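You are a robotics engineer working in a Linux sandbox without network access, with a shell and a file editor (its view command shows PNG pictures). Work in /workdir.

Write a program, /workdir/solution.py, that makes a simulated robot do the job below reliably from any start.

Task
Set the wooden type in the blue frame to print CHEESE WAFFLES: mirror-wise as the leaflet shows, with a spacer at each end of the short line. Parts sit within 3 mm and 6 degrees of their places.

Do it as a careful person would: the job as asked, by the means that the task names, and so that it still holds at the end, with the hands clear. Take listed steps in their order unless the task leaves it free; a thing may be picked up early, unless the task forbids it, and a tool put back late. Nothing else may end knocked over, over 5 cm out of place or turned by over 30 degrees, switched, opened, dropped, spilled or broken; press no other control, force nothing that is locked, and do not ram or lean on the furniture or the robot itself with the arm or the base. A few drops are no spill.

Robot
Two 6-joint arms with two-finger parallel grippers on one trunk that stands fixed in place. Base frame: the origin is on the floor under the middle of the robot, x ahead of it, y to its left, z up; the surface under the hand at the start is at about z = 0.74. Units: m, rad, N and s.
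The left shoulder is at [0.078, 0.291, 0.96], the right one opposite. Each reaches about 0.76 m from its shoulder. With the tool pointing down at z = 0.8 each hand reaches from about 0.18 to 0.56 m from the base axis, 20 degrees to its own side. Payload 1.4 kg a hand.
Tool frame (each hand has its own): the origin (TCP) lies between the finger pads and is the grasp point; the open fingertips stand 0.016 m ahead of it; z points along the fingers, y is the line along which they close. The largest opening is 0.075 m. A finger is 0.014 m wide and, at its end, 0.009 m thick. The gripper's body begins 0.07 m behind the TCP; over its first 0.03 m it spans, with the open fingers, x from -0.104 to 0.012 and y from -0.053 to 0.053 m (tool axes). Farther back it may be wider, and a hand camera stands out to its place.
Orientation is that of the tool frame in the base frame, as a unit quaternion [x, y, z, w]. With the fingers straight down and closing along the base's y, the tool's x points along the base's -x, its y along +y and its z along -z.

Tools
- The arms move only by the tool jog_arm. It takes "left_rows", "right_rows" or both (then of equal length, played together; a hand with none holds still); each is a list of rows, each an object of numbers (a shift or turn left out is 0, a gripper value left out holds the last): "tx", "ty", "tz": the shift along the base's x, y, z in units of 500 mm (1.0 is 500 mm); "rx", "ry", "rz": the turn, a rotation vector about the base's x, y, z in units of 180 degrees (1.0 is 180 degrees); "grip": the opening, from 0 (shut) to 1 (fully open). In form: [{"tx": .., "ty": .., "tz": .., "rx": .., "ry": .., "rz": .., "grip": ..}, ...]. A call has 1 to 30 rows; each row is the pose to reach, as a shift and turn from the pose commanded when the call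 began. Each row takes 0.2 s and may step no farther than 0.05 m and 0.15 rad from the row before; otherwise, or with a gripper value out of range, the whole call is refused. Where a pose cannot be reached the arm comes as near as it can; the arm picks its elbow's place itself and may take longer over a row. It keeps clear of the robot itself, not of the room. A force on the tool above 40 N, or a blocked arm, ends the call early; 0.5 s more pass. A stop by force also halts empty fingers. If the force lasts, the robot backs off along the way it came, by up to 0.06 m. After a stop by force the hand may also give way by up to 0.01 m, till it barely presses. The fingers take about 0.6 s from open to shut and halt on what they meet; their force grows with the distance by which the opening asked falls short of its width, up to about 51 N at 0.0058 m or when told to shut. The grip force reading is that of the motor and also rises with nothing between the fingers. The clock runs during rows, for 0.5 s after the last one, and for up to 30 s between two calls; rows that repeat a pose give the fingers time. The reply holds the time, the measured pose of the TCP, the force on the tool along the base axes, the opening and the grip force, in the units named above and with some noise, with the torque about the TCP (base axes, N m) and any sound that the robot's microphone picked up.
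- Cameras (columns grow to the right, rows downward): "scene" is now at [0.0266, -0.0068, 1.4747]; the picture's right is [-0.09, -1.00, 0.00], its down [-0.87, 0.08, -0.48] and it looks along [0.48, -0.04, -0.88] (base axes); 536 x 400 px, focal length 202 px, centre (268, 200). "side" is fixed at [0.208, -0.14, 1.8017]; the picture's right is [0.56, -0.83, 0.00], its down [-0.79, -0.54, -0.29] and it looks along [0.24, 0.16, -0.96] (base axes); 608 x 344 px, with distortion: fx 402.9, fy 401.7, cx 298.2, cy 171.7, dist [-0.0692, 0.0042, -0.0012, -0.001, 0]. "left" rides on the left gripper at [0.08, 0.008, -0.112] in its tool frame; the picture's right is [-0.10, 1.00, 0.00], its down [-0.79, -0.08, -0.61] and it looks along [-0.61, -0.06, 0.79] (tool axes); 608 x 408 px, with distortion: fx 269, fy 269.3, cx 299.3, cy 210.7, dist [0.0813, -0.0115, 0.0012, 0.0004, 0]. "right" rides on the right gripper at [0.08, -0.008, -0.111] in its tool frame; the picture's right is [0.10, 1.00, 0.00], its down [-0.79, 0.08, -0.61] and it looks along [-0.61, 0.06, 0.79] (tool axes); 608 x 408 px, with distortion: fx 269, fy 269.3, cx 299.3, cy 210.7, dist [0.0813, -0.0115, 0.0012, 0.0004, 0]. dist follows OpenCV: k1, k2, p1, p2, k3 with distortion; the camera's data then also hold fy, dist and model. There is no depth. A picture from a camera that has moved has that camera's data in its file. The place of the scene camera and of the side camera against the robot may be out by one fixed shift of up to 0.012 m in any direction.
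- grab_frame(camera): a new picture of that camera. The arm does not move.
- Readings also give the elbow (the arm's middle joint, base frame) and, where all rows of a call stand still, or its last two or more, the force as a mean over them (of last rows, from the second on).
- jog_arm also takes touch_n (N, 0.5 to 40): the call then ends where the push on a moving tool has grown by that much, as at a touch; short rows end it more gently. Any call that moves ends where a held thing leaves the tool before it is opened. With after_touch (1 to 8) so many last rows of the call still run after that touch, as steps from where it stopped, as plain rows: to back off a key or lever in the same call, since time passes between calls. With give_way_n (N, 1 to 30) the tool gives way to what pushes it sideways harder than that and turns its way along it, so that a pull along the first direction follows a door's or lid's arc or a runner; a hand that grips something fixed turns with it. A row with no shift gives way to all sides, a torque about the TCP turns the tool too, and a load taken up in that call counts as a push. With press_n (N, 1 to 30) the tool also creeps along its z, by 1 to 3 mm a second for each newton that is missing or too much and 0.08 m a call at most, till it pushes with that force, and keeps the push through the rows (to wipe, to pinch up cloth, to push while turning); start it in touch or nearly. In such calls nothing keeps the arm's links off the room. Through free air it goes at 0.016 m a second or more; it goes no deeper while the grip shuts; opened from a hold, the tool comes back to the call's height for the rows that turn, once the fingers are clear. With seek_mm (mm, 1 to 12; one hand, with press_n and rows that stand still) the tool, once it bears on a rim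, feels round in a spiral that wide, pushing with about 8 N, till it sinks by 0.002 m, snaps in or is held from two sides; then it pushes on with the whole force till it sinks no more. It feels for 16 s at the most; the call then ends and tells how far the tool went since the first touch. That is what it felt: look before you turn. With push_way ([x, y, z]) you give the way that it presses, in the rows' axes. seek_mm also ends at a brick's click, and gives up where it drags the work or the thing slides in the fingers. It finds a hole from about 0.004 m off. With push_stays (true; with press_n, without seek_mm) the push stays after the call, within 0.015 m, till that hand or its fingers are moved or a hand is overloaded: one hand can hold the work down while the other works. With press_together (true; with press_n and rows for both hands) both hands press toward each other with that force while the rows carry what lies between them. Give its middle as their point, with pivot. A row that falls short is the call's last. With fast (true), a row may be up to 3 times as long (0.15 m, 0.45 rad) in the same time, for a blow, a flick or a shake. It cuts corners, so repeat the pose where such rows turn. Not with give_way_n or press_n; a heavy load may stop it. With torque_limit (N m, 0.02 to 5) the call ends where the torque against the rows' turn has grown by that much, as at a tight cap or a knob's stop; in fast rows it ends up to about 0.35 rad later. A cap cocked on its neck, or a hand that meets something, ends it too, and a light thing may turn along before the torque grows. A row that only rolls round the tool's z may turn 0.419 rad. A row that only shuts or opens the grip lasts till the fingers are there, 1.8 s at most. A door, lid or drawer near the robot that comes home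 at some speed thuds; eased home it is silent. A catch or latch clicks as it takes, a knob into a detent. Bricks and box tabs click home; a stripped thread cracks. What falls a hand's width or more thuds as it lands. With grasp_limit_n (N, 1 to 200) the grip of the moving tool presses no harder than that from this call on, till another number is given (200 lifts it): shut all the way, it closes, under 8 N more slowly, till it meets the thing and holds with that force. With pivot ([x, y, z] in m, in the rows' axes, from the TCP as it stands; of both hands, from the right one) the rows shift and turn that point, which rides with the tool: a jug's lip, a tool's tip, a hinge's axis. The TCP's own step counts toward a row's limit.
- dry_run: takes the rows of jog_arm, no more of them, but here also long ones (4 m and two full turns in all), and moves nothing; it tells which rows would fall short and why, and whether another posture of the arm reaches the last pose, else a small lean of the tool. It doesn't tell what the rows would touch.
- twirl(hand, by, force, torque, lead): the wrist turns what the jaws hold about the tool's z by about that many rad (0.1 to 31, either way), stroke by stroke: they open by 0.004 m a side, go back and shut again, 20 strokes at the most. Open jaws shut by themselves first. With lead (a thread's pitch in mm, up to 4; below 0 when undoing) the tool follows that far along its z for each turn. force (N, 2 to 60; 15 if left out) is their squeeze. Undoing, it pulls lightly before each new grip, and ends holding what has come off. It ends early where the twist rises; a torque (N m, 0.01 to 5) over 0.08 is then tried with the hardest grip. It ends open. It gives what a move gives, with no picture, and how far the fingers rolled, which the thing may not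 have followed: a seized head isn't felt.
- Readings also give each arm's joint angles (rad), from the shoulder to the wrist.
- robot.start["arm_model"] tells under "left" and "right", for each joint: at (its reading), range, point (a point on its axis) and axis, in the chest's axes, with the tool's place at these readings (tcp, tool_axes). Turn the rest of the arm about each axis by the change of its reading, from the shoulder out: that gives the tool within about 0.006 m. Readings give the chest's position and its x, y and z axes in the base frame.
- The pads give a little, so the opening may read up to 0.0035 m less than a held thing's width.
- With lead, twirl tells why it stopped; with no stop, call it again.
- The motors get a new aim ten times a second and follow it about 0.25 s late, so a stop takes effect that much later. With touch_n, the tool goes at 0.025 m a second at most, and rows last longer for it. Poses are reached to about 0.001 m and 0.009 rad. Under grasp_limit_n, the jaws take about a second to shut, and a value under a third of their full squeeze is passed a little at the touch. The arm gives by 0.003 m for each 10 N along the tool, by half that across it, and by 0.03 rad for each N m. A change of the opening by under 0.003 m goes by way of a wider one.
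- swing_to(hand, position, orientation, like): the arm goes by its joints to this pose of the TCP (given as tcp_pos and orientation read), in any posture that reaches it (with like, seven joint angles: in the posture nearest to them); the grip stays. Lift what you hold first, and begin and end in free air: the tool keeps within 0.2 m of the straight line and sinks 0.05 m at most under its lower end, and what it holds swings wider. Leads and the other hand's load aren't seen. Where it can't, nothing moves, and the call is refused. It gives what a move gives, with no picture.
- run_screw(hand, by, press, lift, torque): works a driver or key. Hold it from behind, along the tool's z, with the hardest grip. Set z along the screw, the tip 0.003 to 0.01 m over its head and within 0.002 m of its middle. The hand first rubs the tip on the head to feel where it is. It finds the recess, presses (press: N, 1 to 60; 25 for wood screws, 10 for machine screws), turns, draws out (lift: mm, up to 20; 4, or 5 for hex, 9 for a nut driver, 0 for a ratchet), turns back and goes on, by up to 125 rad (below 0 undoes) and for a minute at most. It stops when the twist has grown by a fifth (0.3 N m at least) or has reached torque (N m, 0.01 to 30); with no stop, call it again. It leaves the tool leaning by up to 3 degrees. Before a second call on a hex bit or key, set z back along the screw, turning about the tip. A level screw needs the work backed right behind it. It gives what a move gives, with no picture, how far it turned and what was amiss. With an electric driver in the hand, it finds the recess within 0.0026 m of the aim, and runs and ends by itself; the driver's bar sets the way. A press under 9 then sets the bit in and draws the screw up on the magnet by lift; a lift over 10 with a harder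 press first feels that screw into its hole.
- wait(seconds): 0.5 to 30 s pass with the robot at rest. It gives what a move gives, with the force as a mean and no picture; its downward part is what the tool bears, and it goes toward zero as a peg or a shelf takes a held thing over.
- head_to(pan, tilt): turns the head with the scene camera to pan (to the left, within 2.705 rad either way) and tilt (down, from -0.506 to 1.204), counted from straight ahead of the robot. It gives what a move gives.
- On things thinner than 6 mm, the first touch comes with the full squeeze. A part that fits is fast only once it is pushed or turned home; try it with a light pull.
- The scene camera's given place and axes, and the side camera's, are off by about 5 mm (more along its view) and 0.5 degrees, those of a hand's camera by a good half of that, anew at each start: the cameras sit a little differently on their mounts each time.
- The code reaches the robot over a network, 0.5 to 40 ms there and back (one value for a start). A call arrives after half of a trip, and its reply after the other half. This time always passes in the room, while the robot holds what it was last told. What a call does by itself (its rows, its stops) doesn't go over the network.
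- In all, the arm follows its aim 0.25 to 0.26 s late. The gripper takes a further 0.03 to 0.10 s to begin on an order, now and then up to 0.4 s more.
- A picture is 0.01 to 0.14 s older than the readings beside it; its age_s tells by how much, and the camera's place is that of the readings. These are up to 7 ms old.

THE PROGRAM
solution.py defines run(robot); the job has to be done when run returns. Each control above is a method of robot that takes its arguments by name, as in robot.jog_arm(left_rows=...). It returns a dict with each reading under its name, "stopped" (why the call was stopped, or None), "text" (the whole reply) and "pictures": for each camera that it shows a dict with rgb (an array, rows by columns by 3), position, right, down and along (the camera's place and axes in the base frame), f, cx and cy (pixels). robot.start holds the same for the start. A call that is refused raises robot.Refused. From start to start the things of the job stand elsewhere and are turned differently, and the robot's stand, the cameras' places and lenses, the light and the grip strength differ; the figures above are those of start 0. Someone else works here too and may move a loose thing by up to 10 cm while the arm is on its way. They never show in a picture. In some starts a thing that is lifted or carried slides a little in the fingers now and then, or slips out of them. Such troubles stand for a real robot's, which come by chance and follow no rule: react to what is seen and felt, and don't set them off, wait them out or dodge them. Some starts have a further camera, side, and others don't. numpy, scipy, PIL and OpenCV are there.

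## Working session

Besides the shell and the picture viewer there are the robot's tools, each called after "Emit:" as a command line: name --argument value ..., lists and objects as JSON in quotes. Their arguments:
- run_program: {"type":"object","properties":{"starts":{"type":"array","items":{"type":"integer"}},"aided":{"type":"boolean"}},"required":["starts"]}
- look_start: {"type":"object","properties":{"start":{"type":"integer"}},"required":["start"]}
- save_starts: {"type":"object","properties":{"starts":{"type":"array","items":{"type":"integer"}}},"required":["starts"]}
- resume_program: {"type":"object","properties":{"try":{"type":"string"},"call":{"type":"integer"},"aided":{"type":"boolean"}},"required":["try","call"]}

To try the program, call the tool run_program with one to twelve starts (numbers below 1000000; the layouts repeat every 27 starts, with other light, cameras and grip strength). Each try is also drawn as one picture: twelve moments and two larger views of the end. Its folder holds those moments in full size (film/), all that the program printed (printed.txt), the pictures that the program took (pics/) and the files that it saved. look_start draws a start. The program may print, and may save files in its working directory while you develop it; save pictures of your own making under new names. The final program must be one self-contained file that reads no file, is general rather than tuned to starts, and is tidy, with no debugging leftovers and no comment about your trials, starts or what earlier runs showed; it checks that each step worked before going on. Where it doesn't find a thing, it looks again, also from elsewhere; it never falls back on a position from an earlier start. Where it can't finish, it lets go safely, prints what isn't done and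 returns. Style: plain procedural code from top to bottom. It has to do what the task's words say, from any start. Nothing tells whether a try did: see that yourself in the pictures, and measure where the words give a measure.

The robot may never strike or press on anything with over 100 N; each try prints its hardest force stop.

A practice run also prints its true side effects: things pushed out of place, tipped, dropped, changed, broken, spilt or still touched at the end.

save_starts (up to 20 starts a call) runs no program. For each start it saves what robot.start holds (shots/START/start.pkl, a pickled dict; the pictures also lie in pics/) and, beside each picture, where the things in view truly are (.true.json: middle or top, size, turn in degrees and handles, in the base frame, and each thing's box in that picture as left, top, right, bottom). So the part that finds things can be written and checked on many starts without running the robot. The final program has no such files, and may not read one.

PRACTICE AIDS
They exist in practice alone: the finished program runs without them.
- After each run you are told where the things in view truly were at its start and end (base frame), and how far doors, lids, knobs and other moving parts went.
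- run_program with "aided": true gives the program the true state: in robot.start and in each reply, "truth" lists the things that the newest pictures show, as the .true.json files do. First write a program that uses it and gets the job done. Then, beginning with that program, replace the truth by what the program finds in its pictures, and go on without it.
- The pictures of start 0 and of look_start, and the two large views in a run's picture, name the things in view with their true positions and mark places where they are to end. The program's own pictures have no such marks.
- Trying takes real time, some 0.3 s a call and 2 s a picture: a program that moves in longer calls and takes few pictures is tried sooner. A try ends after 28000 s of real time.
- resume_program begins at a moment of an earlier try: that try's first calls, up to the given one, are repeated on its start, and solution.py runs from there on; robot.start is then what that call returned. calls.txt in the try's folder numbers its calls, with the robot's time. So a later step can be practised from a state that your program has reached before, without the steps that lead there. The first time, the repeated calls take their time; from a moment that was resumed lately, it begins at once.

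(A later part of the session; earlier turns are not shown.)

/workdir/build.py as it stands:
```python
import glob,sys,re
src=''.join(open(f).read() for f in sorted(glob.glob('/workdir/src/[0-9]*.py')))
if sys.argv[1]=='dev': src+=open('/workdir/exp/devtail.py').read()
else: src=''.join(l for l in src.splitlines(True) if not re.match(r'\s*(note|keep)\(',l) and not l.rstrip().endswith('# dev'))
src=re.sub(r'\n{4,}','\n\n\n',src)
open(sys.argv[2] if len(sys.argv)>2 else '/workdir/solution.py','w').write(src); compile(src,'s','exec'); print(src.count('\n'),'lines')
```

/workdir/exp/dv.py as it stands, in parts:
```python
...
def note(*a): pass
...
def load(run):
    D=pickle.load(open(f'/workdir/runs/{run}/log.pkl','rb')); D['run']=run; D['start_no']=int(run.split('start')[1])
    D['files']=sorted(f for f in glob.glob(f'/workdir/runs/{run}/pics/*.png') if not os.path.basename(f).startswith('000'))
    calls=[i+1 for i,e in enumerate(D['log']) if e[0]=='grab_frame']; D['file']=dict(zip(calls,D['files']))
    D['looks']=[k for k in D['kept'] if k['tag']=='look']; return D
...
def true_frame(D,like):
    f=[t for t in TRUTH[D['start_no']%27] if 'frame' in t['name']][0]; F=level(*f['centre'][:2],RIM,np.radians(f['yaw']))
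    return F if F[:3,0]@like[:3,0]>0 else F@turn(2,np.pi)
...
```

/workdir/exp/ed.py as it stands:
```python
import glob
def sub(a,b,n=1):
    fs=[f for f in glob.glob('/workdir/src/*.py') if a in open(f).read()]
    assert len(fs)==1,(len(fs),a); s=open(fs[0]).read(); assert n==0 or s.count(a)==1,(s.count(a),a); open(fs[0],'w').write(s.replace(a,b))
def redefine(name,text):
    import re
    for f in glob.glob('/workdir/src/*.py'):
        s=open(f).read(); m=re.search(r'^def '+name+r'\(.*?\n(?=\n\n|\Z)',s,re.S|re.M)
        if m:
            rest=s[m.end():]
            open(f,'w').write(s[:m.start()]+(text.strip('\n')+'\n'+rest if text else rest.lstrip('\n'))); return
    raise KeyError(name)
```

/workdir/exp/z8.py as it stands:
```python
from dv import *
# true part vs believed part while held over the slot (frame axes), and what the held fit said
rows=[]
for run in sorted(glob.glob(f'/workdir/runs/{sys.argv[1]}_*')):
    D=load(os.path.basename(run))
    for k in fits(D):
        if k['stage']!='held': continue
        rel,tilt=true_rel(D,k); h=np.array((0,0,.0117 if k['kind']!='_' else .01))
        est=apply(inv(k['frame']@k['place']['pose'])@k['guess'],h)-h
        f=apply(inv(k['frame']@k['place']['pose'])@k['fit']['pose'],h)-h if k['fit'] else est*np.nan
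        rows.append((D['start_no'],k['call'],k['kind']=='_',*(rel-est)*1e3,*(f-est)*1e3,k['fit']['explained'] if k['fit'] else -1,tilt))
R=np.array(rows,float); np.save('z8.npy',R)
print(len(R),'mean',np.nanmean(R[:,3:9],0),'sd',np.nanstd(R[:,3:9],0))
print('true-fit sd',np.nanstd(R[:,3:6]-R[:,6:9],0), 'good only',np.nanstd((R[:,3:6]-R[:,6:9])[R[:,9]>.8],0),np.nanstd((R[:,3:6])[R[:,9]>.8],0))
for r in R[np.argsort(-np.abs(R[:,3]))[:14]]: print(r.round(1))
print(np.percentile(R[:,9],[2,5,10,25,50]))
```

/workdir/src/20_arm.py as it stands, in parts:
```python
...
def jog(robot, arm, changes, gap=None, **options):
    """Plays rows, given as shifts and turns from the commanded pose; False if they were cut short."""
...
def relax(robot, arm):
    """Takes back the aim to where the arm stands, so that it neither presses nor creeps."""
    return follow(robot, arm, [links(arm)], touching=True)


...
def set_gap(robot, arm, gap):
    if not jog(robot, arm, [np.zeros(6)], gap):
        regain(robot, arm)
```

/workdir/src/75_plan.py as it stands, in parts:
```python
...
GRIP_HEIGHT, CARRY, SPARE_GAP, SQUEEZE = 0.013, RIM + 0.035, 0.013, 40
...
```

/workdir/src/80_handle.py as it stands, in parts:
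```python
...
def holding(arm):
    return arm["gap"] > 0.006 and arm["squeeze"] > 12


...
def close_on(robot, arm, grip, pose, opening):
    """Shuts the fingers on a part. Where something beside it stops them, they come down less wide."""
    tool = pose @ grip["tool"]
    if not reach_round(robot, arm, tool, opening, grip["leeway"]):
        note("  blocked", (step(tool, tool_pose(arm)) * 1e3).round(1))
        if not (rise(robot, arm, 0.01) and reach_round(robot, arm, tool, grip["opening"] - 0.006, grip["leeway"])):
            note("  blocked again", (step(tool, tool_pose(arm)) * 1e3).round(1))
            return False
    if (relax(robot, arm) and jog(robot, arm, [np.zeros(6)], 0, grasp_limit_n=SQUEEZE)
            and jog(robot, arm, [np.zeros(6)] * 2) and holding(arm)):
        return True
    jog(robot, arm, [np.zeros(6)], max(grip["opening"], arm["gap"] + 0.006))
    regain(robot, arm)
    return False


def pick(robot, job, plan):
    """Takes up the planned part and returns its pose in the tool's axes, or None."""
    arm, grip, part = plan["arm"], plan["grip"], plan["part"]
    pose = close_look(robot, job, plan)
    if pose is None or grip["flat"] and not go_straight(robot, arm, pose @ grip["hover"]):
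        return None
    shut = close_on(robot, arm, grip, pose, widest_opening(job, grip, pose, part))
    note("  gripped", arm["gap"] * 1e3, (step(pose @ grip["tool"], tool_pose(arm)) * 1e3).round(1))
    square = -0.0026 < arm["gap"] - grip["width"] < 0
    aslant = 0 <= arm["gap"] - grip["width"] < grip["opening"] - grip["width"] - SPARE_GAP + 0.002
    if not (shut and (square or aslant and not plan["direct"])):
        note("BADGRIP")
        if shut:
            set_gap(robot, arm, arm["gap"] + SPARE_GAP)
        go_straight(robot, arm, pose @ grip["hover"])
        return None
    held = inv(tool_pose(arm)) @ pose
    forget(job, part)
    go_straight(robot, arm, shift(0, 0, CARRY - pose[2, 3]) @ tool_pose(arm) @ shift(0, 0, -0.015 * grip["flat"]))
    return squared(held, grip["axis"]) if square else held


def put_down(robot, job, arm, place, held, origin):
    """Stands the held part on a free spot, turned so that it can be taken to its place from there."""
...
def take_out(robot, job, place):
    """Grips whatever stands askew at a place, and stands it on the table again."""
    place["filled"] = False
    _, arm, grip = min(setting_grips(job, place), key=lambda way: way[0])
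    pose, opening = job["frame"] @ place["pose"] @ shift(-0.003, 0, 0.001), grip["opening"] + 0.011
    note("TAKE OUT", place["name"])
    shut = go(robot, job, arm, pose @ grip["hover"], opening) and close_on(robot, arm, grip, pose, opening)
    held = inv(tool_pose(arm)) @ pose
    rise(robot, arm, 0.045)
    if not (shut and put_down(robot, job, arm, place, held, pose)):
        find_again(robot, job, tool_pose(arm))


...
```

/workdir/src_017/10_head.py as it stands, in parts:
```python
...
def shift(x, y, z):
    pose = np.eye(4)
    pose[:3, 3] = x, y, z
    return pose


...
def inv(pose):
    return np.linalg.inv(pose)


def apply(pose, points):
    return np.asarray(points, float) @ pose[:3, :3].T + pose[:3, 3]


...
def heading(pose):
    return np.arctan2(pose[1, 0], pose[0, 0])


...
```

```bash
cd /workdir; PYTHONPATH=exp python3 - <<'E'
from ed import *
sub('''    if (relax(robot, arm) and jog(robot, arm, [np.zeros(6)], 0, grasp_limit_n=SQUEEZE)
            and jog(robot, arm, [np.zeros(6)] * 2) and holding(arm)):
        return True
''','''    if relax(robot, arm) and jog(robot, arm, [np.zeros(6)], 0, grasp_limit_n=SQUEEZE) and jog(robot, arm, [np.zeros(6)] * 2):
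        return True
''')
sub('''    if not (shut and (square or aslant and not plan["direct"])):
        note("BADGRIP")
        if shut:
            set_gap(robot, arm, arm["gap"] + SPARE_GAP)
''','''    if not (shut and holding(arm) and (square or aslant and not plan["direct"])):
        note("BADGRIP")
        if shut and not holding(arm):
            # The fingers may have passed over its top, so it is looked for lower down next time.
            part.update(pose=shift(0, 0, -0.005) @ part["pose"], doubt=part["doubt"] + 0.3)
        if shut:
            set_gap(robot, arm, max(arm["gap"] + SPARE_GAP, grip["opening"]))
''')
sub('''    if not (shut and put_down(robot, job, arm, place, held, pose)):''','''    if not (shut and holding(arm) and put_down(robot, job, arm, place, held, pose)):''')
E
cd exp; cat > z17.py <<'E'
"""true end state from the last aided picture"""
from dv import *
for run in [r for a in sys.argv[1:] for r in sorted(glob.glob(f'/workdir/runs/{a}*'))]:
    D=load(os.path.basename(run)); k=D['looks'][-1]; T=D['log'][k['call']-1][2]['truth']; F=true_frame(D,k['job']['frame'])
    out=[]
    for t in T:
        p=apply(inv(F),t['centre'])
        if 'frame' in t['name'] or abs(p[0])>.09 or abs(p[1])>.05: continue
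        yaw=(t['yaw']-np.degrees(heading(F))+90)%180-90
        out.append((-round(p[1]/.027),-p[0],'_' if 'spacer' in t['name'] else t['name'][7].upper(),yaw,t['tilt']))
    print(D['run'],' '.join(f'{o[2]}{o[3]:.0f}'+(f't{o[4]}' if o[4]>1 else '') for o in sorted(out)))
E
python3 z17.py 017 018
```

```text
017_start29 _0 C0 H0 E0 E-1 S-1 E-1 _-2 W0 A0 F0 F0 L0 E0 S0
017_start45 _0 C0 H0 E0 E0 S0 E0 _-2 W0 A0 F0 F0 L0 E0 S0
017_start52 _0 C0 H0 E0 E0 S0 E0 _0 W0 A0 F0 F0 L0 E0 S0
017_start58 _0 C0 H0 E0 E-1 S-1 E-1 _-1 W0 A0 F0 F0 L0 E0 S0
017_start59 _0 C0 H0 E-1 E-1 S-1 E-1 _-1 W0 A0 F0 F0 L0 E0 S0
017_start63 _0 C0 H-1 E-1 E-1 S-1 E-1 _-1 W0 A0 F0 F0 L0 E0 S0
017_start64 _0 C0 H0 E0 E0 S0 E0 _-1 W0 A0 F0 F0 L0 E0 S0
017_start66 _0 C0 H1 E1 E1 S1 E1 _1 W0 A0 F0 F0 L0 E0 S0
017_start69 _0 C0 H0 E0 E0 S0 E0 _0 W0
017_start70 _0 C0 H0 E0 E0 S0 E1
017_start76 _0 C0 H0 E0 E0 S0 E0 _0 W0 A0 F0 F0 L0 E0 S0
017_start91 _0 C0 H0 E0 E0 S0 E0 _0 W0 A0 F0 F0 L0 E0 S0
018_start30 _0 C0 H0 E0 E0 S0 E0 _-1 W0 A0 F0 F0 L0 E0 S0
018_start33 _0 C0 H0 E0 E0 S0 E-1 _-2 W0 A0 F0 F0 L0 E0 S0
018_start34 _0 C0 H0 E0 E0 S0 E0 _0 W0 A0 F0 F0 L0 E0 S0
018_start38 _0 C0 H0 E0 E0 S0 E0 _0 W0 A0 F0 F0 L0 E0 S0
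018_start40 _0 C0 H-1 E-1 E-1 S-1 E-1 _-2 W0 A0 F0 F0 L0 E0 S0
018_start41 _0 C0 H0 E0 E0 S0 E0 _0 W0 A0 F0 F0 L0 E0 S0
018_start46 _0 C0 H0 E0 E0 S0 E0 _-1 W0 A0 F0
018_start47 _0 C0 H0 E0 E0 S0 E1 _4 W0 A0 F0 F0 L0 E0 S0
018_start48 _0 C0 H0 E0 E0 S0 E0 _0 W0 A0 F0 F0 L0 E0 S0
018_start50 _0 C0 H1 E1 E1 S1 E0 _1 W0 A0 F0 F0 L0 E0 S0
018_start69 _0 C0 H0 E0 E0 S-1 E-1 _1 W0 A0 F0 F0 L0 E0 S0
018_start70 _0 C0 H0 E0 E0 S0 E0 _1 W0 A0 F1 F1 L1 E1 S1
```

```bash
cd /workdir/exp; python3 - <<'E'
import pickle
T=pickle.load(open('truth.pkl','rb'))
print([ (i,[t['yaw'] for t in T[i] if 'frame' in t['name']][0]) for i in range(27)])
print([t for t in T[0] if 'frame' in t['name']])
E
ls /workdir/start0/pics
```

```text
[(0, 95.0), (1, -91.0), (2, -92.0), (3, -89.0), (4, 12.0), (5, -55.0), (6, -126.0), (7, -90.0), (8, -90.0), (9, -87.0), (10, -97.0), (11, -86.0), (12, -102.0), (13, -91.0), (14, -92.0), (15, -93.0), (16, 30.0), (17, 82.0), (18, -90.0), (19, -89.0), (20, 95.0), (21, -91.0), (22, -66.0), (23, -90.0), (24, -151.0), (25, -90.0), (26, -90.0)]
[{'name': 'type frame', 'centre': [0.381, -0.034, 0.751], 'size': [0.188, 0.116, 0.022], 'yaw': 95.0, 'tilt': 0, 'foot_top_z': [0.74, 0.762], 'box': [82, 93, 250, 198]}]
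000_left.json
000_left.png
000_right.json
000_right.png
000_scene.json
000_scene.png
000_side.json
000_side.png
```

View /workdir/runs/018_start34/film.png

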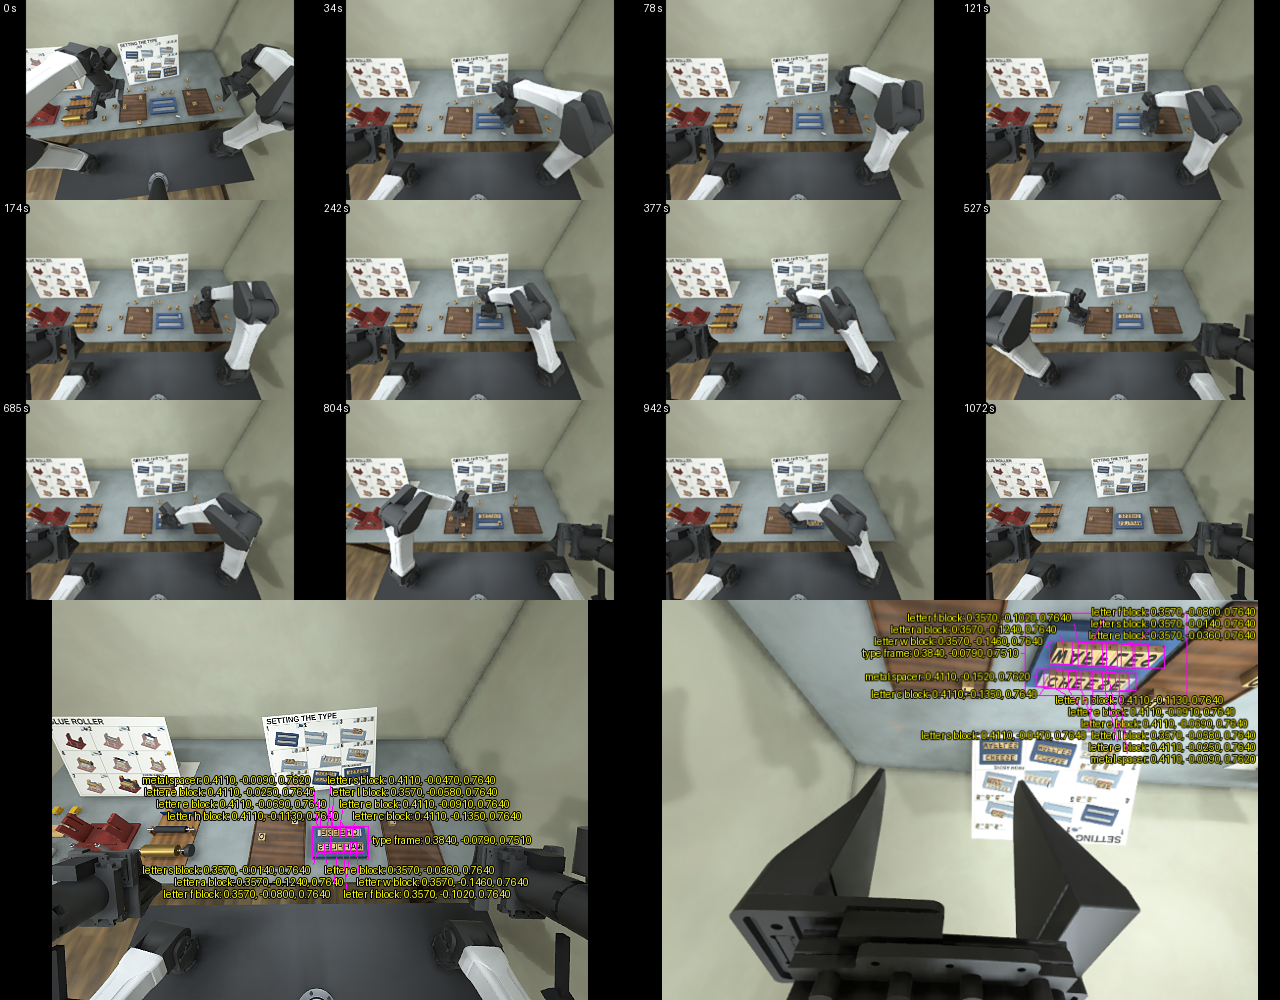

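View /workdir/start0/pics/000_side.png

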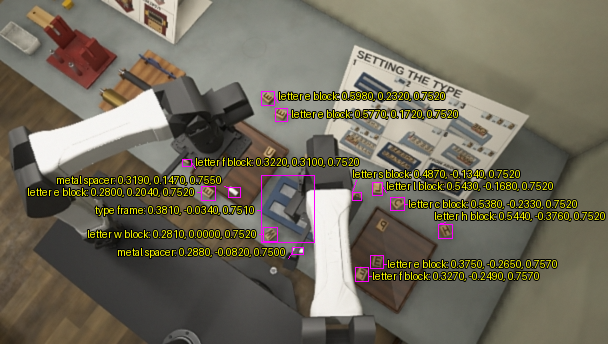

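View /workdir/start0/pics/000_right.png

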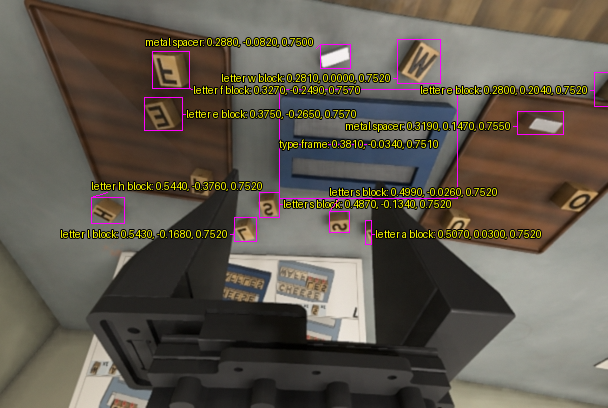

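```bash
cd /workdir; ls -d runs/*_start* | sed 's/.*runs\///; s/_start.*//' | sort | uniq -c | tr '\n' ' '; echo; grep -H -E "DROPPED|STOPPED|REFUSED" runs/01[3-8]*/notes.txt | cut -c1-220 | head -40; grep -c gripped runs/01[5-8]*/notes.txt | awk -F: '{s+=$2} END {print s, NR}'
```

```text
      1 003       1 004       2 005       4 006      12 007       4 008       2 009       1 010       2 011       4 012       2 013       2 014       8 015      12 016      12 017      12 018 
runs/015_start0/notes.txt:[163 288s] STOPPED jog_arm stopped in row 5 (left hand): the force on the tool passed its limit at 41 N (the readings are from after the stop); the commanded pose is now the measured one
runs/015_start17/notes.txt:[394 730s] STOPPED jog_arm stopped in row 1 (left hand): the force on the tool passed its limit at 40 N (the readings are from after the stop); the commanded pose is now the measured one
runs/015_start17/notes.txt:[395 731s] STOPPED jog_arm stopped in row 3 (left hand): the force on the tool passed its limit at 40 N (the readings are from after the stop); the commanded pose is now the measured one
runs/015_start17/notes.txt:[396 733s] STOPPED swing_to stopped (left hand): the force on the tool passed its limit at 40 N (the readings are from after the stop); the commanded pose is now the measured one
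runs/016_start44/notes.txt:[371 720s] STOPPED jog_arm stopped in row 1 (right hand): the force on the tool passed its limit at 40 N (the readings are from after the stop); the commanded pose is now the measured one
runs/017_start59/notes.txt:[256 469s] STOPPED jog_arm stopped in row 1 (right hand): the held thing left the tool; the commanded pose is now the measured one
runs/017_start70/notes.txt:[284 502s] STOPPED jog_arm stopped in row 6 (right hand): the held thing left the tool; the commanded pose is now the measured one
runs/017_start70/notes.txt:[287 505s] DROPPED
963 44
```

```bash
cd /workdir; grep -n -B14 -A8 "STOPPED" runs/017_start59/notes.txt | cut -c1-170; grep -n -B18 -A4 "STOPPED" runs/017_start70/notes.txt | cut -c1-170; cd exp; python3 z8.py 018 | tail -20 | cut -c1-200
```

```text
112-[237 432s]    edge -5.9 -4.3 5.6
113-[238 434s]    edge -7.3 -2.3 -7.1
114-[239 436s]    edge -7.1 -0.0 -8.3
115-[240 439s]    edge -7.3 0.2 -9.7
116-[241 441s]    edge -7.2 -0.5 -9.7
117-[242 444s]    edge 4.1 -1.6 -9.0
118-[243 445s]    edge 3.2 -1.4 -8.9
119-[247 450s]   in place E 0.95 -1.0 0.2
120-[247 450s] PLAN _ right True 1.0288 [17.  0.] 0.8006 [ 0.2839 -0.1953]
121-[250 459s]   pinpoint 1.0 [ -0.   2.  -2. -40.]
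122-[251 462s]    settle [  3.3   1.9   0.4   1.  -17.7   2.3]
123-[252 463s]    settle [-4.6 -1.3 -0.7 -4.6 10.9  2.9]
124-[253 464s]    settle [-1.9  0.1 -0.4 -2.2  6.3  2.9]
125-[254 466s]    settle [-0.4  0.1  0.6  0.   2.1 -0.1]
126:[256 469s] STOPPED jog_arm stopped in row 1 (right hand): the held thing left the tool; the commanded pose is now the measured one
127-[260 474s]   gripped 51.2 [  2.4   1.5 -55.4   5.3  -8.2  -0.1]
128-[260 474s] BADGRIP
129-[262 476s] PLAN _ right False 1.8662 [0. 0.] 0.1 [ 0.2834 -0.1938]
130-[264 483s]   pinpoint 0.93 [ 1.  5. -2. 80.]
131-[265 486s]    settle [-0.2  3.9 -0.1  2.9 -1.4  1.8]
132-[266 487s]    settle [-1.5 -1.1 -0.7 -2.5  1.2  1.2]
133-[267 489s]    settle [ 1.2  1.2 -0.7  4.9  2.1 -3.2]
134-[270 494s]   gripped 9.6 [ 2.1  1.7 -1.   6.5 -2.9 -2.2]
131-[263 468s]    settle [ 1.7 -2.4  1.2 -5.  -7.4  2. ]
132-[264 469s]   blocked [  4.1  -1.   -7.5  -9.3 -19.1   0.8]
133-[264 469s]   gripped 52.4 [  4.1  -1.   -7.5  -9.3 -19.1   0.8]
134-[264 469s] BADGRIP
135-[266 472s] PLAN _ right False 5.4035 [ 0. -9.] 0.56 [ 0.227  -0.3126]
136-[268 476s]   pinpoint 0.89 [-1. -0. -2. -0.]
137-[269 478s]    settle [  3.4   0.3   2.    2.  -10.8  -0.6]
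138-[270 480s]    settle [-1.9 -1.8 -1.4  3.2  7.   0.3]
139-[271 481s]   blocked [  2.6  -2.   -7.1 -10.3  -9.8  -0.8]
140-[271 481s]   gripped 52.3 [  2.6  -2.   -7.1 -10.3  -9.8  -0.8]
141-[271 481s] BADGRIP
142-[273 484s] PLAN _ right False 5.8545 [17. -9.] 0.9644 [ 0.226  -0.3129]
143-[275 488s]   pinpoint 0.98 [-0.  1. -2. 40.]
144-[276 491s]    settle [ 1.3 -1.3  0.3  1.9 -2.6 -5.3]
145-[277 492s]    settle [  2.3  -2.5  -6.9 -17.3  -4.1   0. ]
146-[278 493s]    settle [  1.4  -1.9  -6.4 -17.7  -8.6  -0.4]
147-[279 494s]    settle [  1.4  -2.   -6.4 -17.3  -9.    0.9]
148-[283 500s]   gripped 26.9 [  2.3  -2.3  -7.1 -19.5 -14.5   1. ]
149:[284 502s] STOPPED jog_arm stopped in row 6 (right hand): the held thing left the tool; the commanded pose is now the measured one
150-[287 505s] DROPPED
151-[293 515s] map E0.95
152-[293 515s] PLAN _ right True 0.606 [-24.   0.] 0.5829 [ 0.4413 -0.3031]
153-[295 518s]   pinpoint 0.5 [   3.    8.   -2. -280.]
202 mean [ 0.48 -0.46  0.47 -0.93  0.23 -1.56] sd [1.47 0.67 1.69 1.79 0.61 1.91]
true-fit sd [1.96 0.88 1.93] good only [1.99 0.89 1.72] [1.49 0.62 1.54]
[ 69.  323.    1.    5.5  -1.9   4.9   2.5  -0.9   2.7   0.9  16. ]
[ 69.  315.    1.    5.4  -2.7   4.9   2.4  -0.9   2.6   0.9  16. ]
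[ 40.  578.    0.    4.9  -1.    0.8  -0.8  -0.2  -0.    0.9  17. ]
[ 41.  584.    0.    4.8  -1.    2.   -0.2  -0.1  -0.2   0.9  16. ]
[ 34.  478.    0.   -4.1  -0.7  -0.1  -1.7  -0.2   0.1   0.9  16. ]
[ 38.  112.    0.   -4.1   0.8   1.4  -2.6   0.2   1.4   0.9  16. ]
[ 50.  435.    1.    3.9   1.5  -6.   -3.8   0.3   0.    0.6  17. ]
[ 34.  318.    0.   -3.2  -0.4  -1.2  -5.1   1.3  -5.7   0.9  15. ]
[ 41.  257.    0.    3.1  -0.7   2.    0.7   0.2  -0.5   0.8  16. ]
[ 40.  274.    0.    3.1  -0.    0.6   0.7   0.   -0.1   0.9  16. ]
[ 40.  122.    0.    2.9  -0.5   1.8  -0.9   0.1  -0.8   0.9  17. ]
[ 46.  426.    0.   -2.8  -0.1  -0.7  -0.5  -0.4  -1.1   0.8  15. ]
[ 47.  286.    0.   -2.8  -0.7  -1.3  -1.5   0.2  -0.1   0.8  17. ]
[ 40.  185.    0.    2.8   0.2  -0.5  -0.8   0.8  -2.5   0.9  17. ]
[0.62 0.7  0.75 0.85 0.89]
```

```bash
cd /workdir; cat > exp/lint.py <<'E'
import ast,sys,re
src=open(sys.argv[1]).read(); tree=ast.parse(src)
loads=lambda n:{x.id for x in ast.walk(n) if isinstance(x,ast.Name) and isinstance(x.ctx,ast.Load)}
top={}
for n in tree.body:
    if isinstance(n,ast.FunctionDef): top[n.name]=n
    elif isinstance(n,ast.Assign):
        for x in ast.walk(n):
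            if isinstance(x,ast.Name) and isinstance(x.ctx,ast.Store) and x.id.isupper(): top[x.id]=n
L=loads(tree); print('unused top',[k for k in top if k not in L and k!='run'])
for f in ast.walk(tree):
    if isinstance(f,ast.FunctionDef):
        st={x.id for x in ast.walk(f) if isinstance(x,ast.Name) and isinstance(x.ctx,ast.Store)}|{a.arg for a in f.args.args}
        u=st-loads(f)-{'_'}
        if u: print(f.name,'unused',u)
        if st&set(top): print(f.name,'shadows',st&set(top))
keys=set(k.arg for n in ast.walk(tree) if isinstance(n,ast.Call) and getattr(n.func,'id','')=='dict' for k in n.keywords if k.arg)
print('unused keys',[k for k in keys if f'"{k}"' not in src])
print('long',[(i+1,len(l)) for i,l in enumerate(src.split('\n')) if len(l)>120])
print('no doc',[n.name for n in tree.body if isinstance(n,ast.FunctionDef) and not ast.get_docstring(n) and len(n.body)>3])
E
python3 build.py final /workdir/exp/final.py; python3 exp/lint.py exp/final.py
```

```text
1604 lines
unused top []
inverse shadows {'swing'}
regain shadows {'rise'}
match_leaflet shadows {'rise'}
vantages shadows {'clear'}
compare shadows {'outside'}
make_grip shadows {'rise'}
unused keys []
long [(556, 122), (578, 127), (723, 126), (756, 121), (762, 123), (764, 123), (938, 122), (981, 123), (1088, 123), (1103, 121), (1150, 121), (1163, 122), (1196, 126), (1264, 130), (1265, 125), (1289, 131), (1314, 125), (1399, 122), (1401, 128), (1503, 134), (1504, 132), (1541, 124)]
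no doc ['turn', 'blend', 'inverse', 'hand_picture', 'look', 'calibrate', 'run']
```

```bash
cd /workdir; cp -r src src_018; awk 'length>120 {print NR": "$0}' exp/final.py
```

```text
556:     boxes = cv2.connectedComponentsWithStats(cv2.morphologyEx(brown, cv2.MORPH_OPEN, np.ones((19, 19)), borderValue=0))[2]
578:     stances = list(itertools.product((0.3, 0.24), (-1.75, -1.3, -0.6, 0, 0.6, 1.3, 1.75), (0.3, 0.05, -0.2), (-0.35, 0, 0.35)))
723:     corners = [((x + sx * wide / 2) / 1000, (y + sy * tall / 2) / 1000, 0) for sx, sy in ((1, 1), (-1, 1), (-1, -1), (1, -1))]
756:     for rows, columns, patches in patches_at(view[..., 0], usable & (cv2.blur(np.float32(woody(view)), (19, 19)) > 0.2)):
762:             ink, wood = (np.average(colours, 0, FACE[yaw] * part) for part in (INK[kind, yaw] > 0.7, INK[kind, yaw] < 0.1))
764:             if woody(wood) and yellow > np.interp(scores[i].max(), (0.86, 0.9), (0.075, 0.02)) and ink[0] < 0.75 * wood[0]:
938:     fit = fit_part(pic, kind, expected @ level(span[column], span[row], z, yaw), (0.004, 0.004, 0.003, 0.005, 0.005, 0.1))
981:     same = [part for part in parts if apart(part["pose"], new["pose"]) < (0.032 if part["kind"] == new["kind"] else 0.019)]
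1088:         cost[reached] = (3 * np.maximum(0.25 - room[reached], 0) + np.interp(q[reached][:, 2], (0.5, 0.75, 1), (3, 0.5, 0))
1103:     boxes += [(part["pose"], np.array(SHAPES[part["kind"]]["size"][:2]) / 2) for part in job["parts"] if part is not own]
1150:     spots = (job["frame"][:3, 3] + plane(np.arange(-0.07, 0.15, 0.015), np.arange(-0.36, 0.36, 0.015), 0)).reshape(-1, 3)
1163:     poses = np.array([level(*spot, yaw) for spot in spots for yaw in np.radians(np.arange(0, 360, 15))]).reshape(-1, 4, 4)
1196:             plans.append(dict(cost=0.8 + costs[i] + rest, arm=arm, grip=grips[i], part=part, pose=part["pose"], direct=False))
1264:     poses = np.array([hover @ shift(-OFFSET, 0, 0) @ turn(2, roll) @ shift(OFFSET, 0, 0) for roll in (0, -0.8, 0.8, -1.25, 1.25)])
1265:     return poses[(strain(job, arm, poses) + crowding(dict(job, parts=[]), poses, FULL_GAP, None) + (3, 1, 1, 0, 0)).argmin()]
1289:         if not any(other["kind"] == part["kind"] and apart(other["pose"], pose) < 0.11 and other["doubt"] < 1 for other in others):
1314:     if relax(robot, arm) and jog(robot, arm, [np.zeros(6)], 0, grasp_limit_n=SQUEEZE) and jog(robot, arm, [np.zeros(6)] * 2):
1399:     ink, mean, square = (cv2.matchTemplate(image, np.float32(weights.reshape(37, 37)), cv2.TM_CCORR) for image, weights in
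1401:     scores = cv2.resize(ink / np.sqrt(np.maximum(square - mean**2, 0) + 60), None, fx=5, fy=5, interpolation=cv2.INTER_LANCZOS4)
1503:     if costs.min() < np.inf and go(robot, job, arm, high, 0) and go_straight(robot, arm, over) and settle(robot, arm, over, 0.002, 3):
1504:         follow(robot, arm, through(arm, [over, shift(0, 0, -0.003) @ tool, pushing(arm, tool, (0, 0, -4.5))], 0.004), touching=True)
1541:         if place["filled"] and any(other["line"] == place["line"] and other["index"] <= place["index"] for other in faulty):
```

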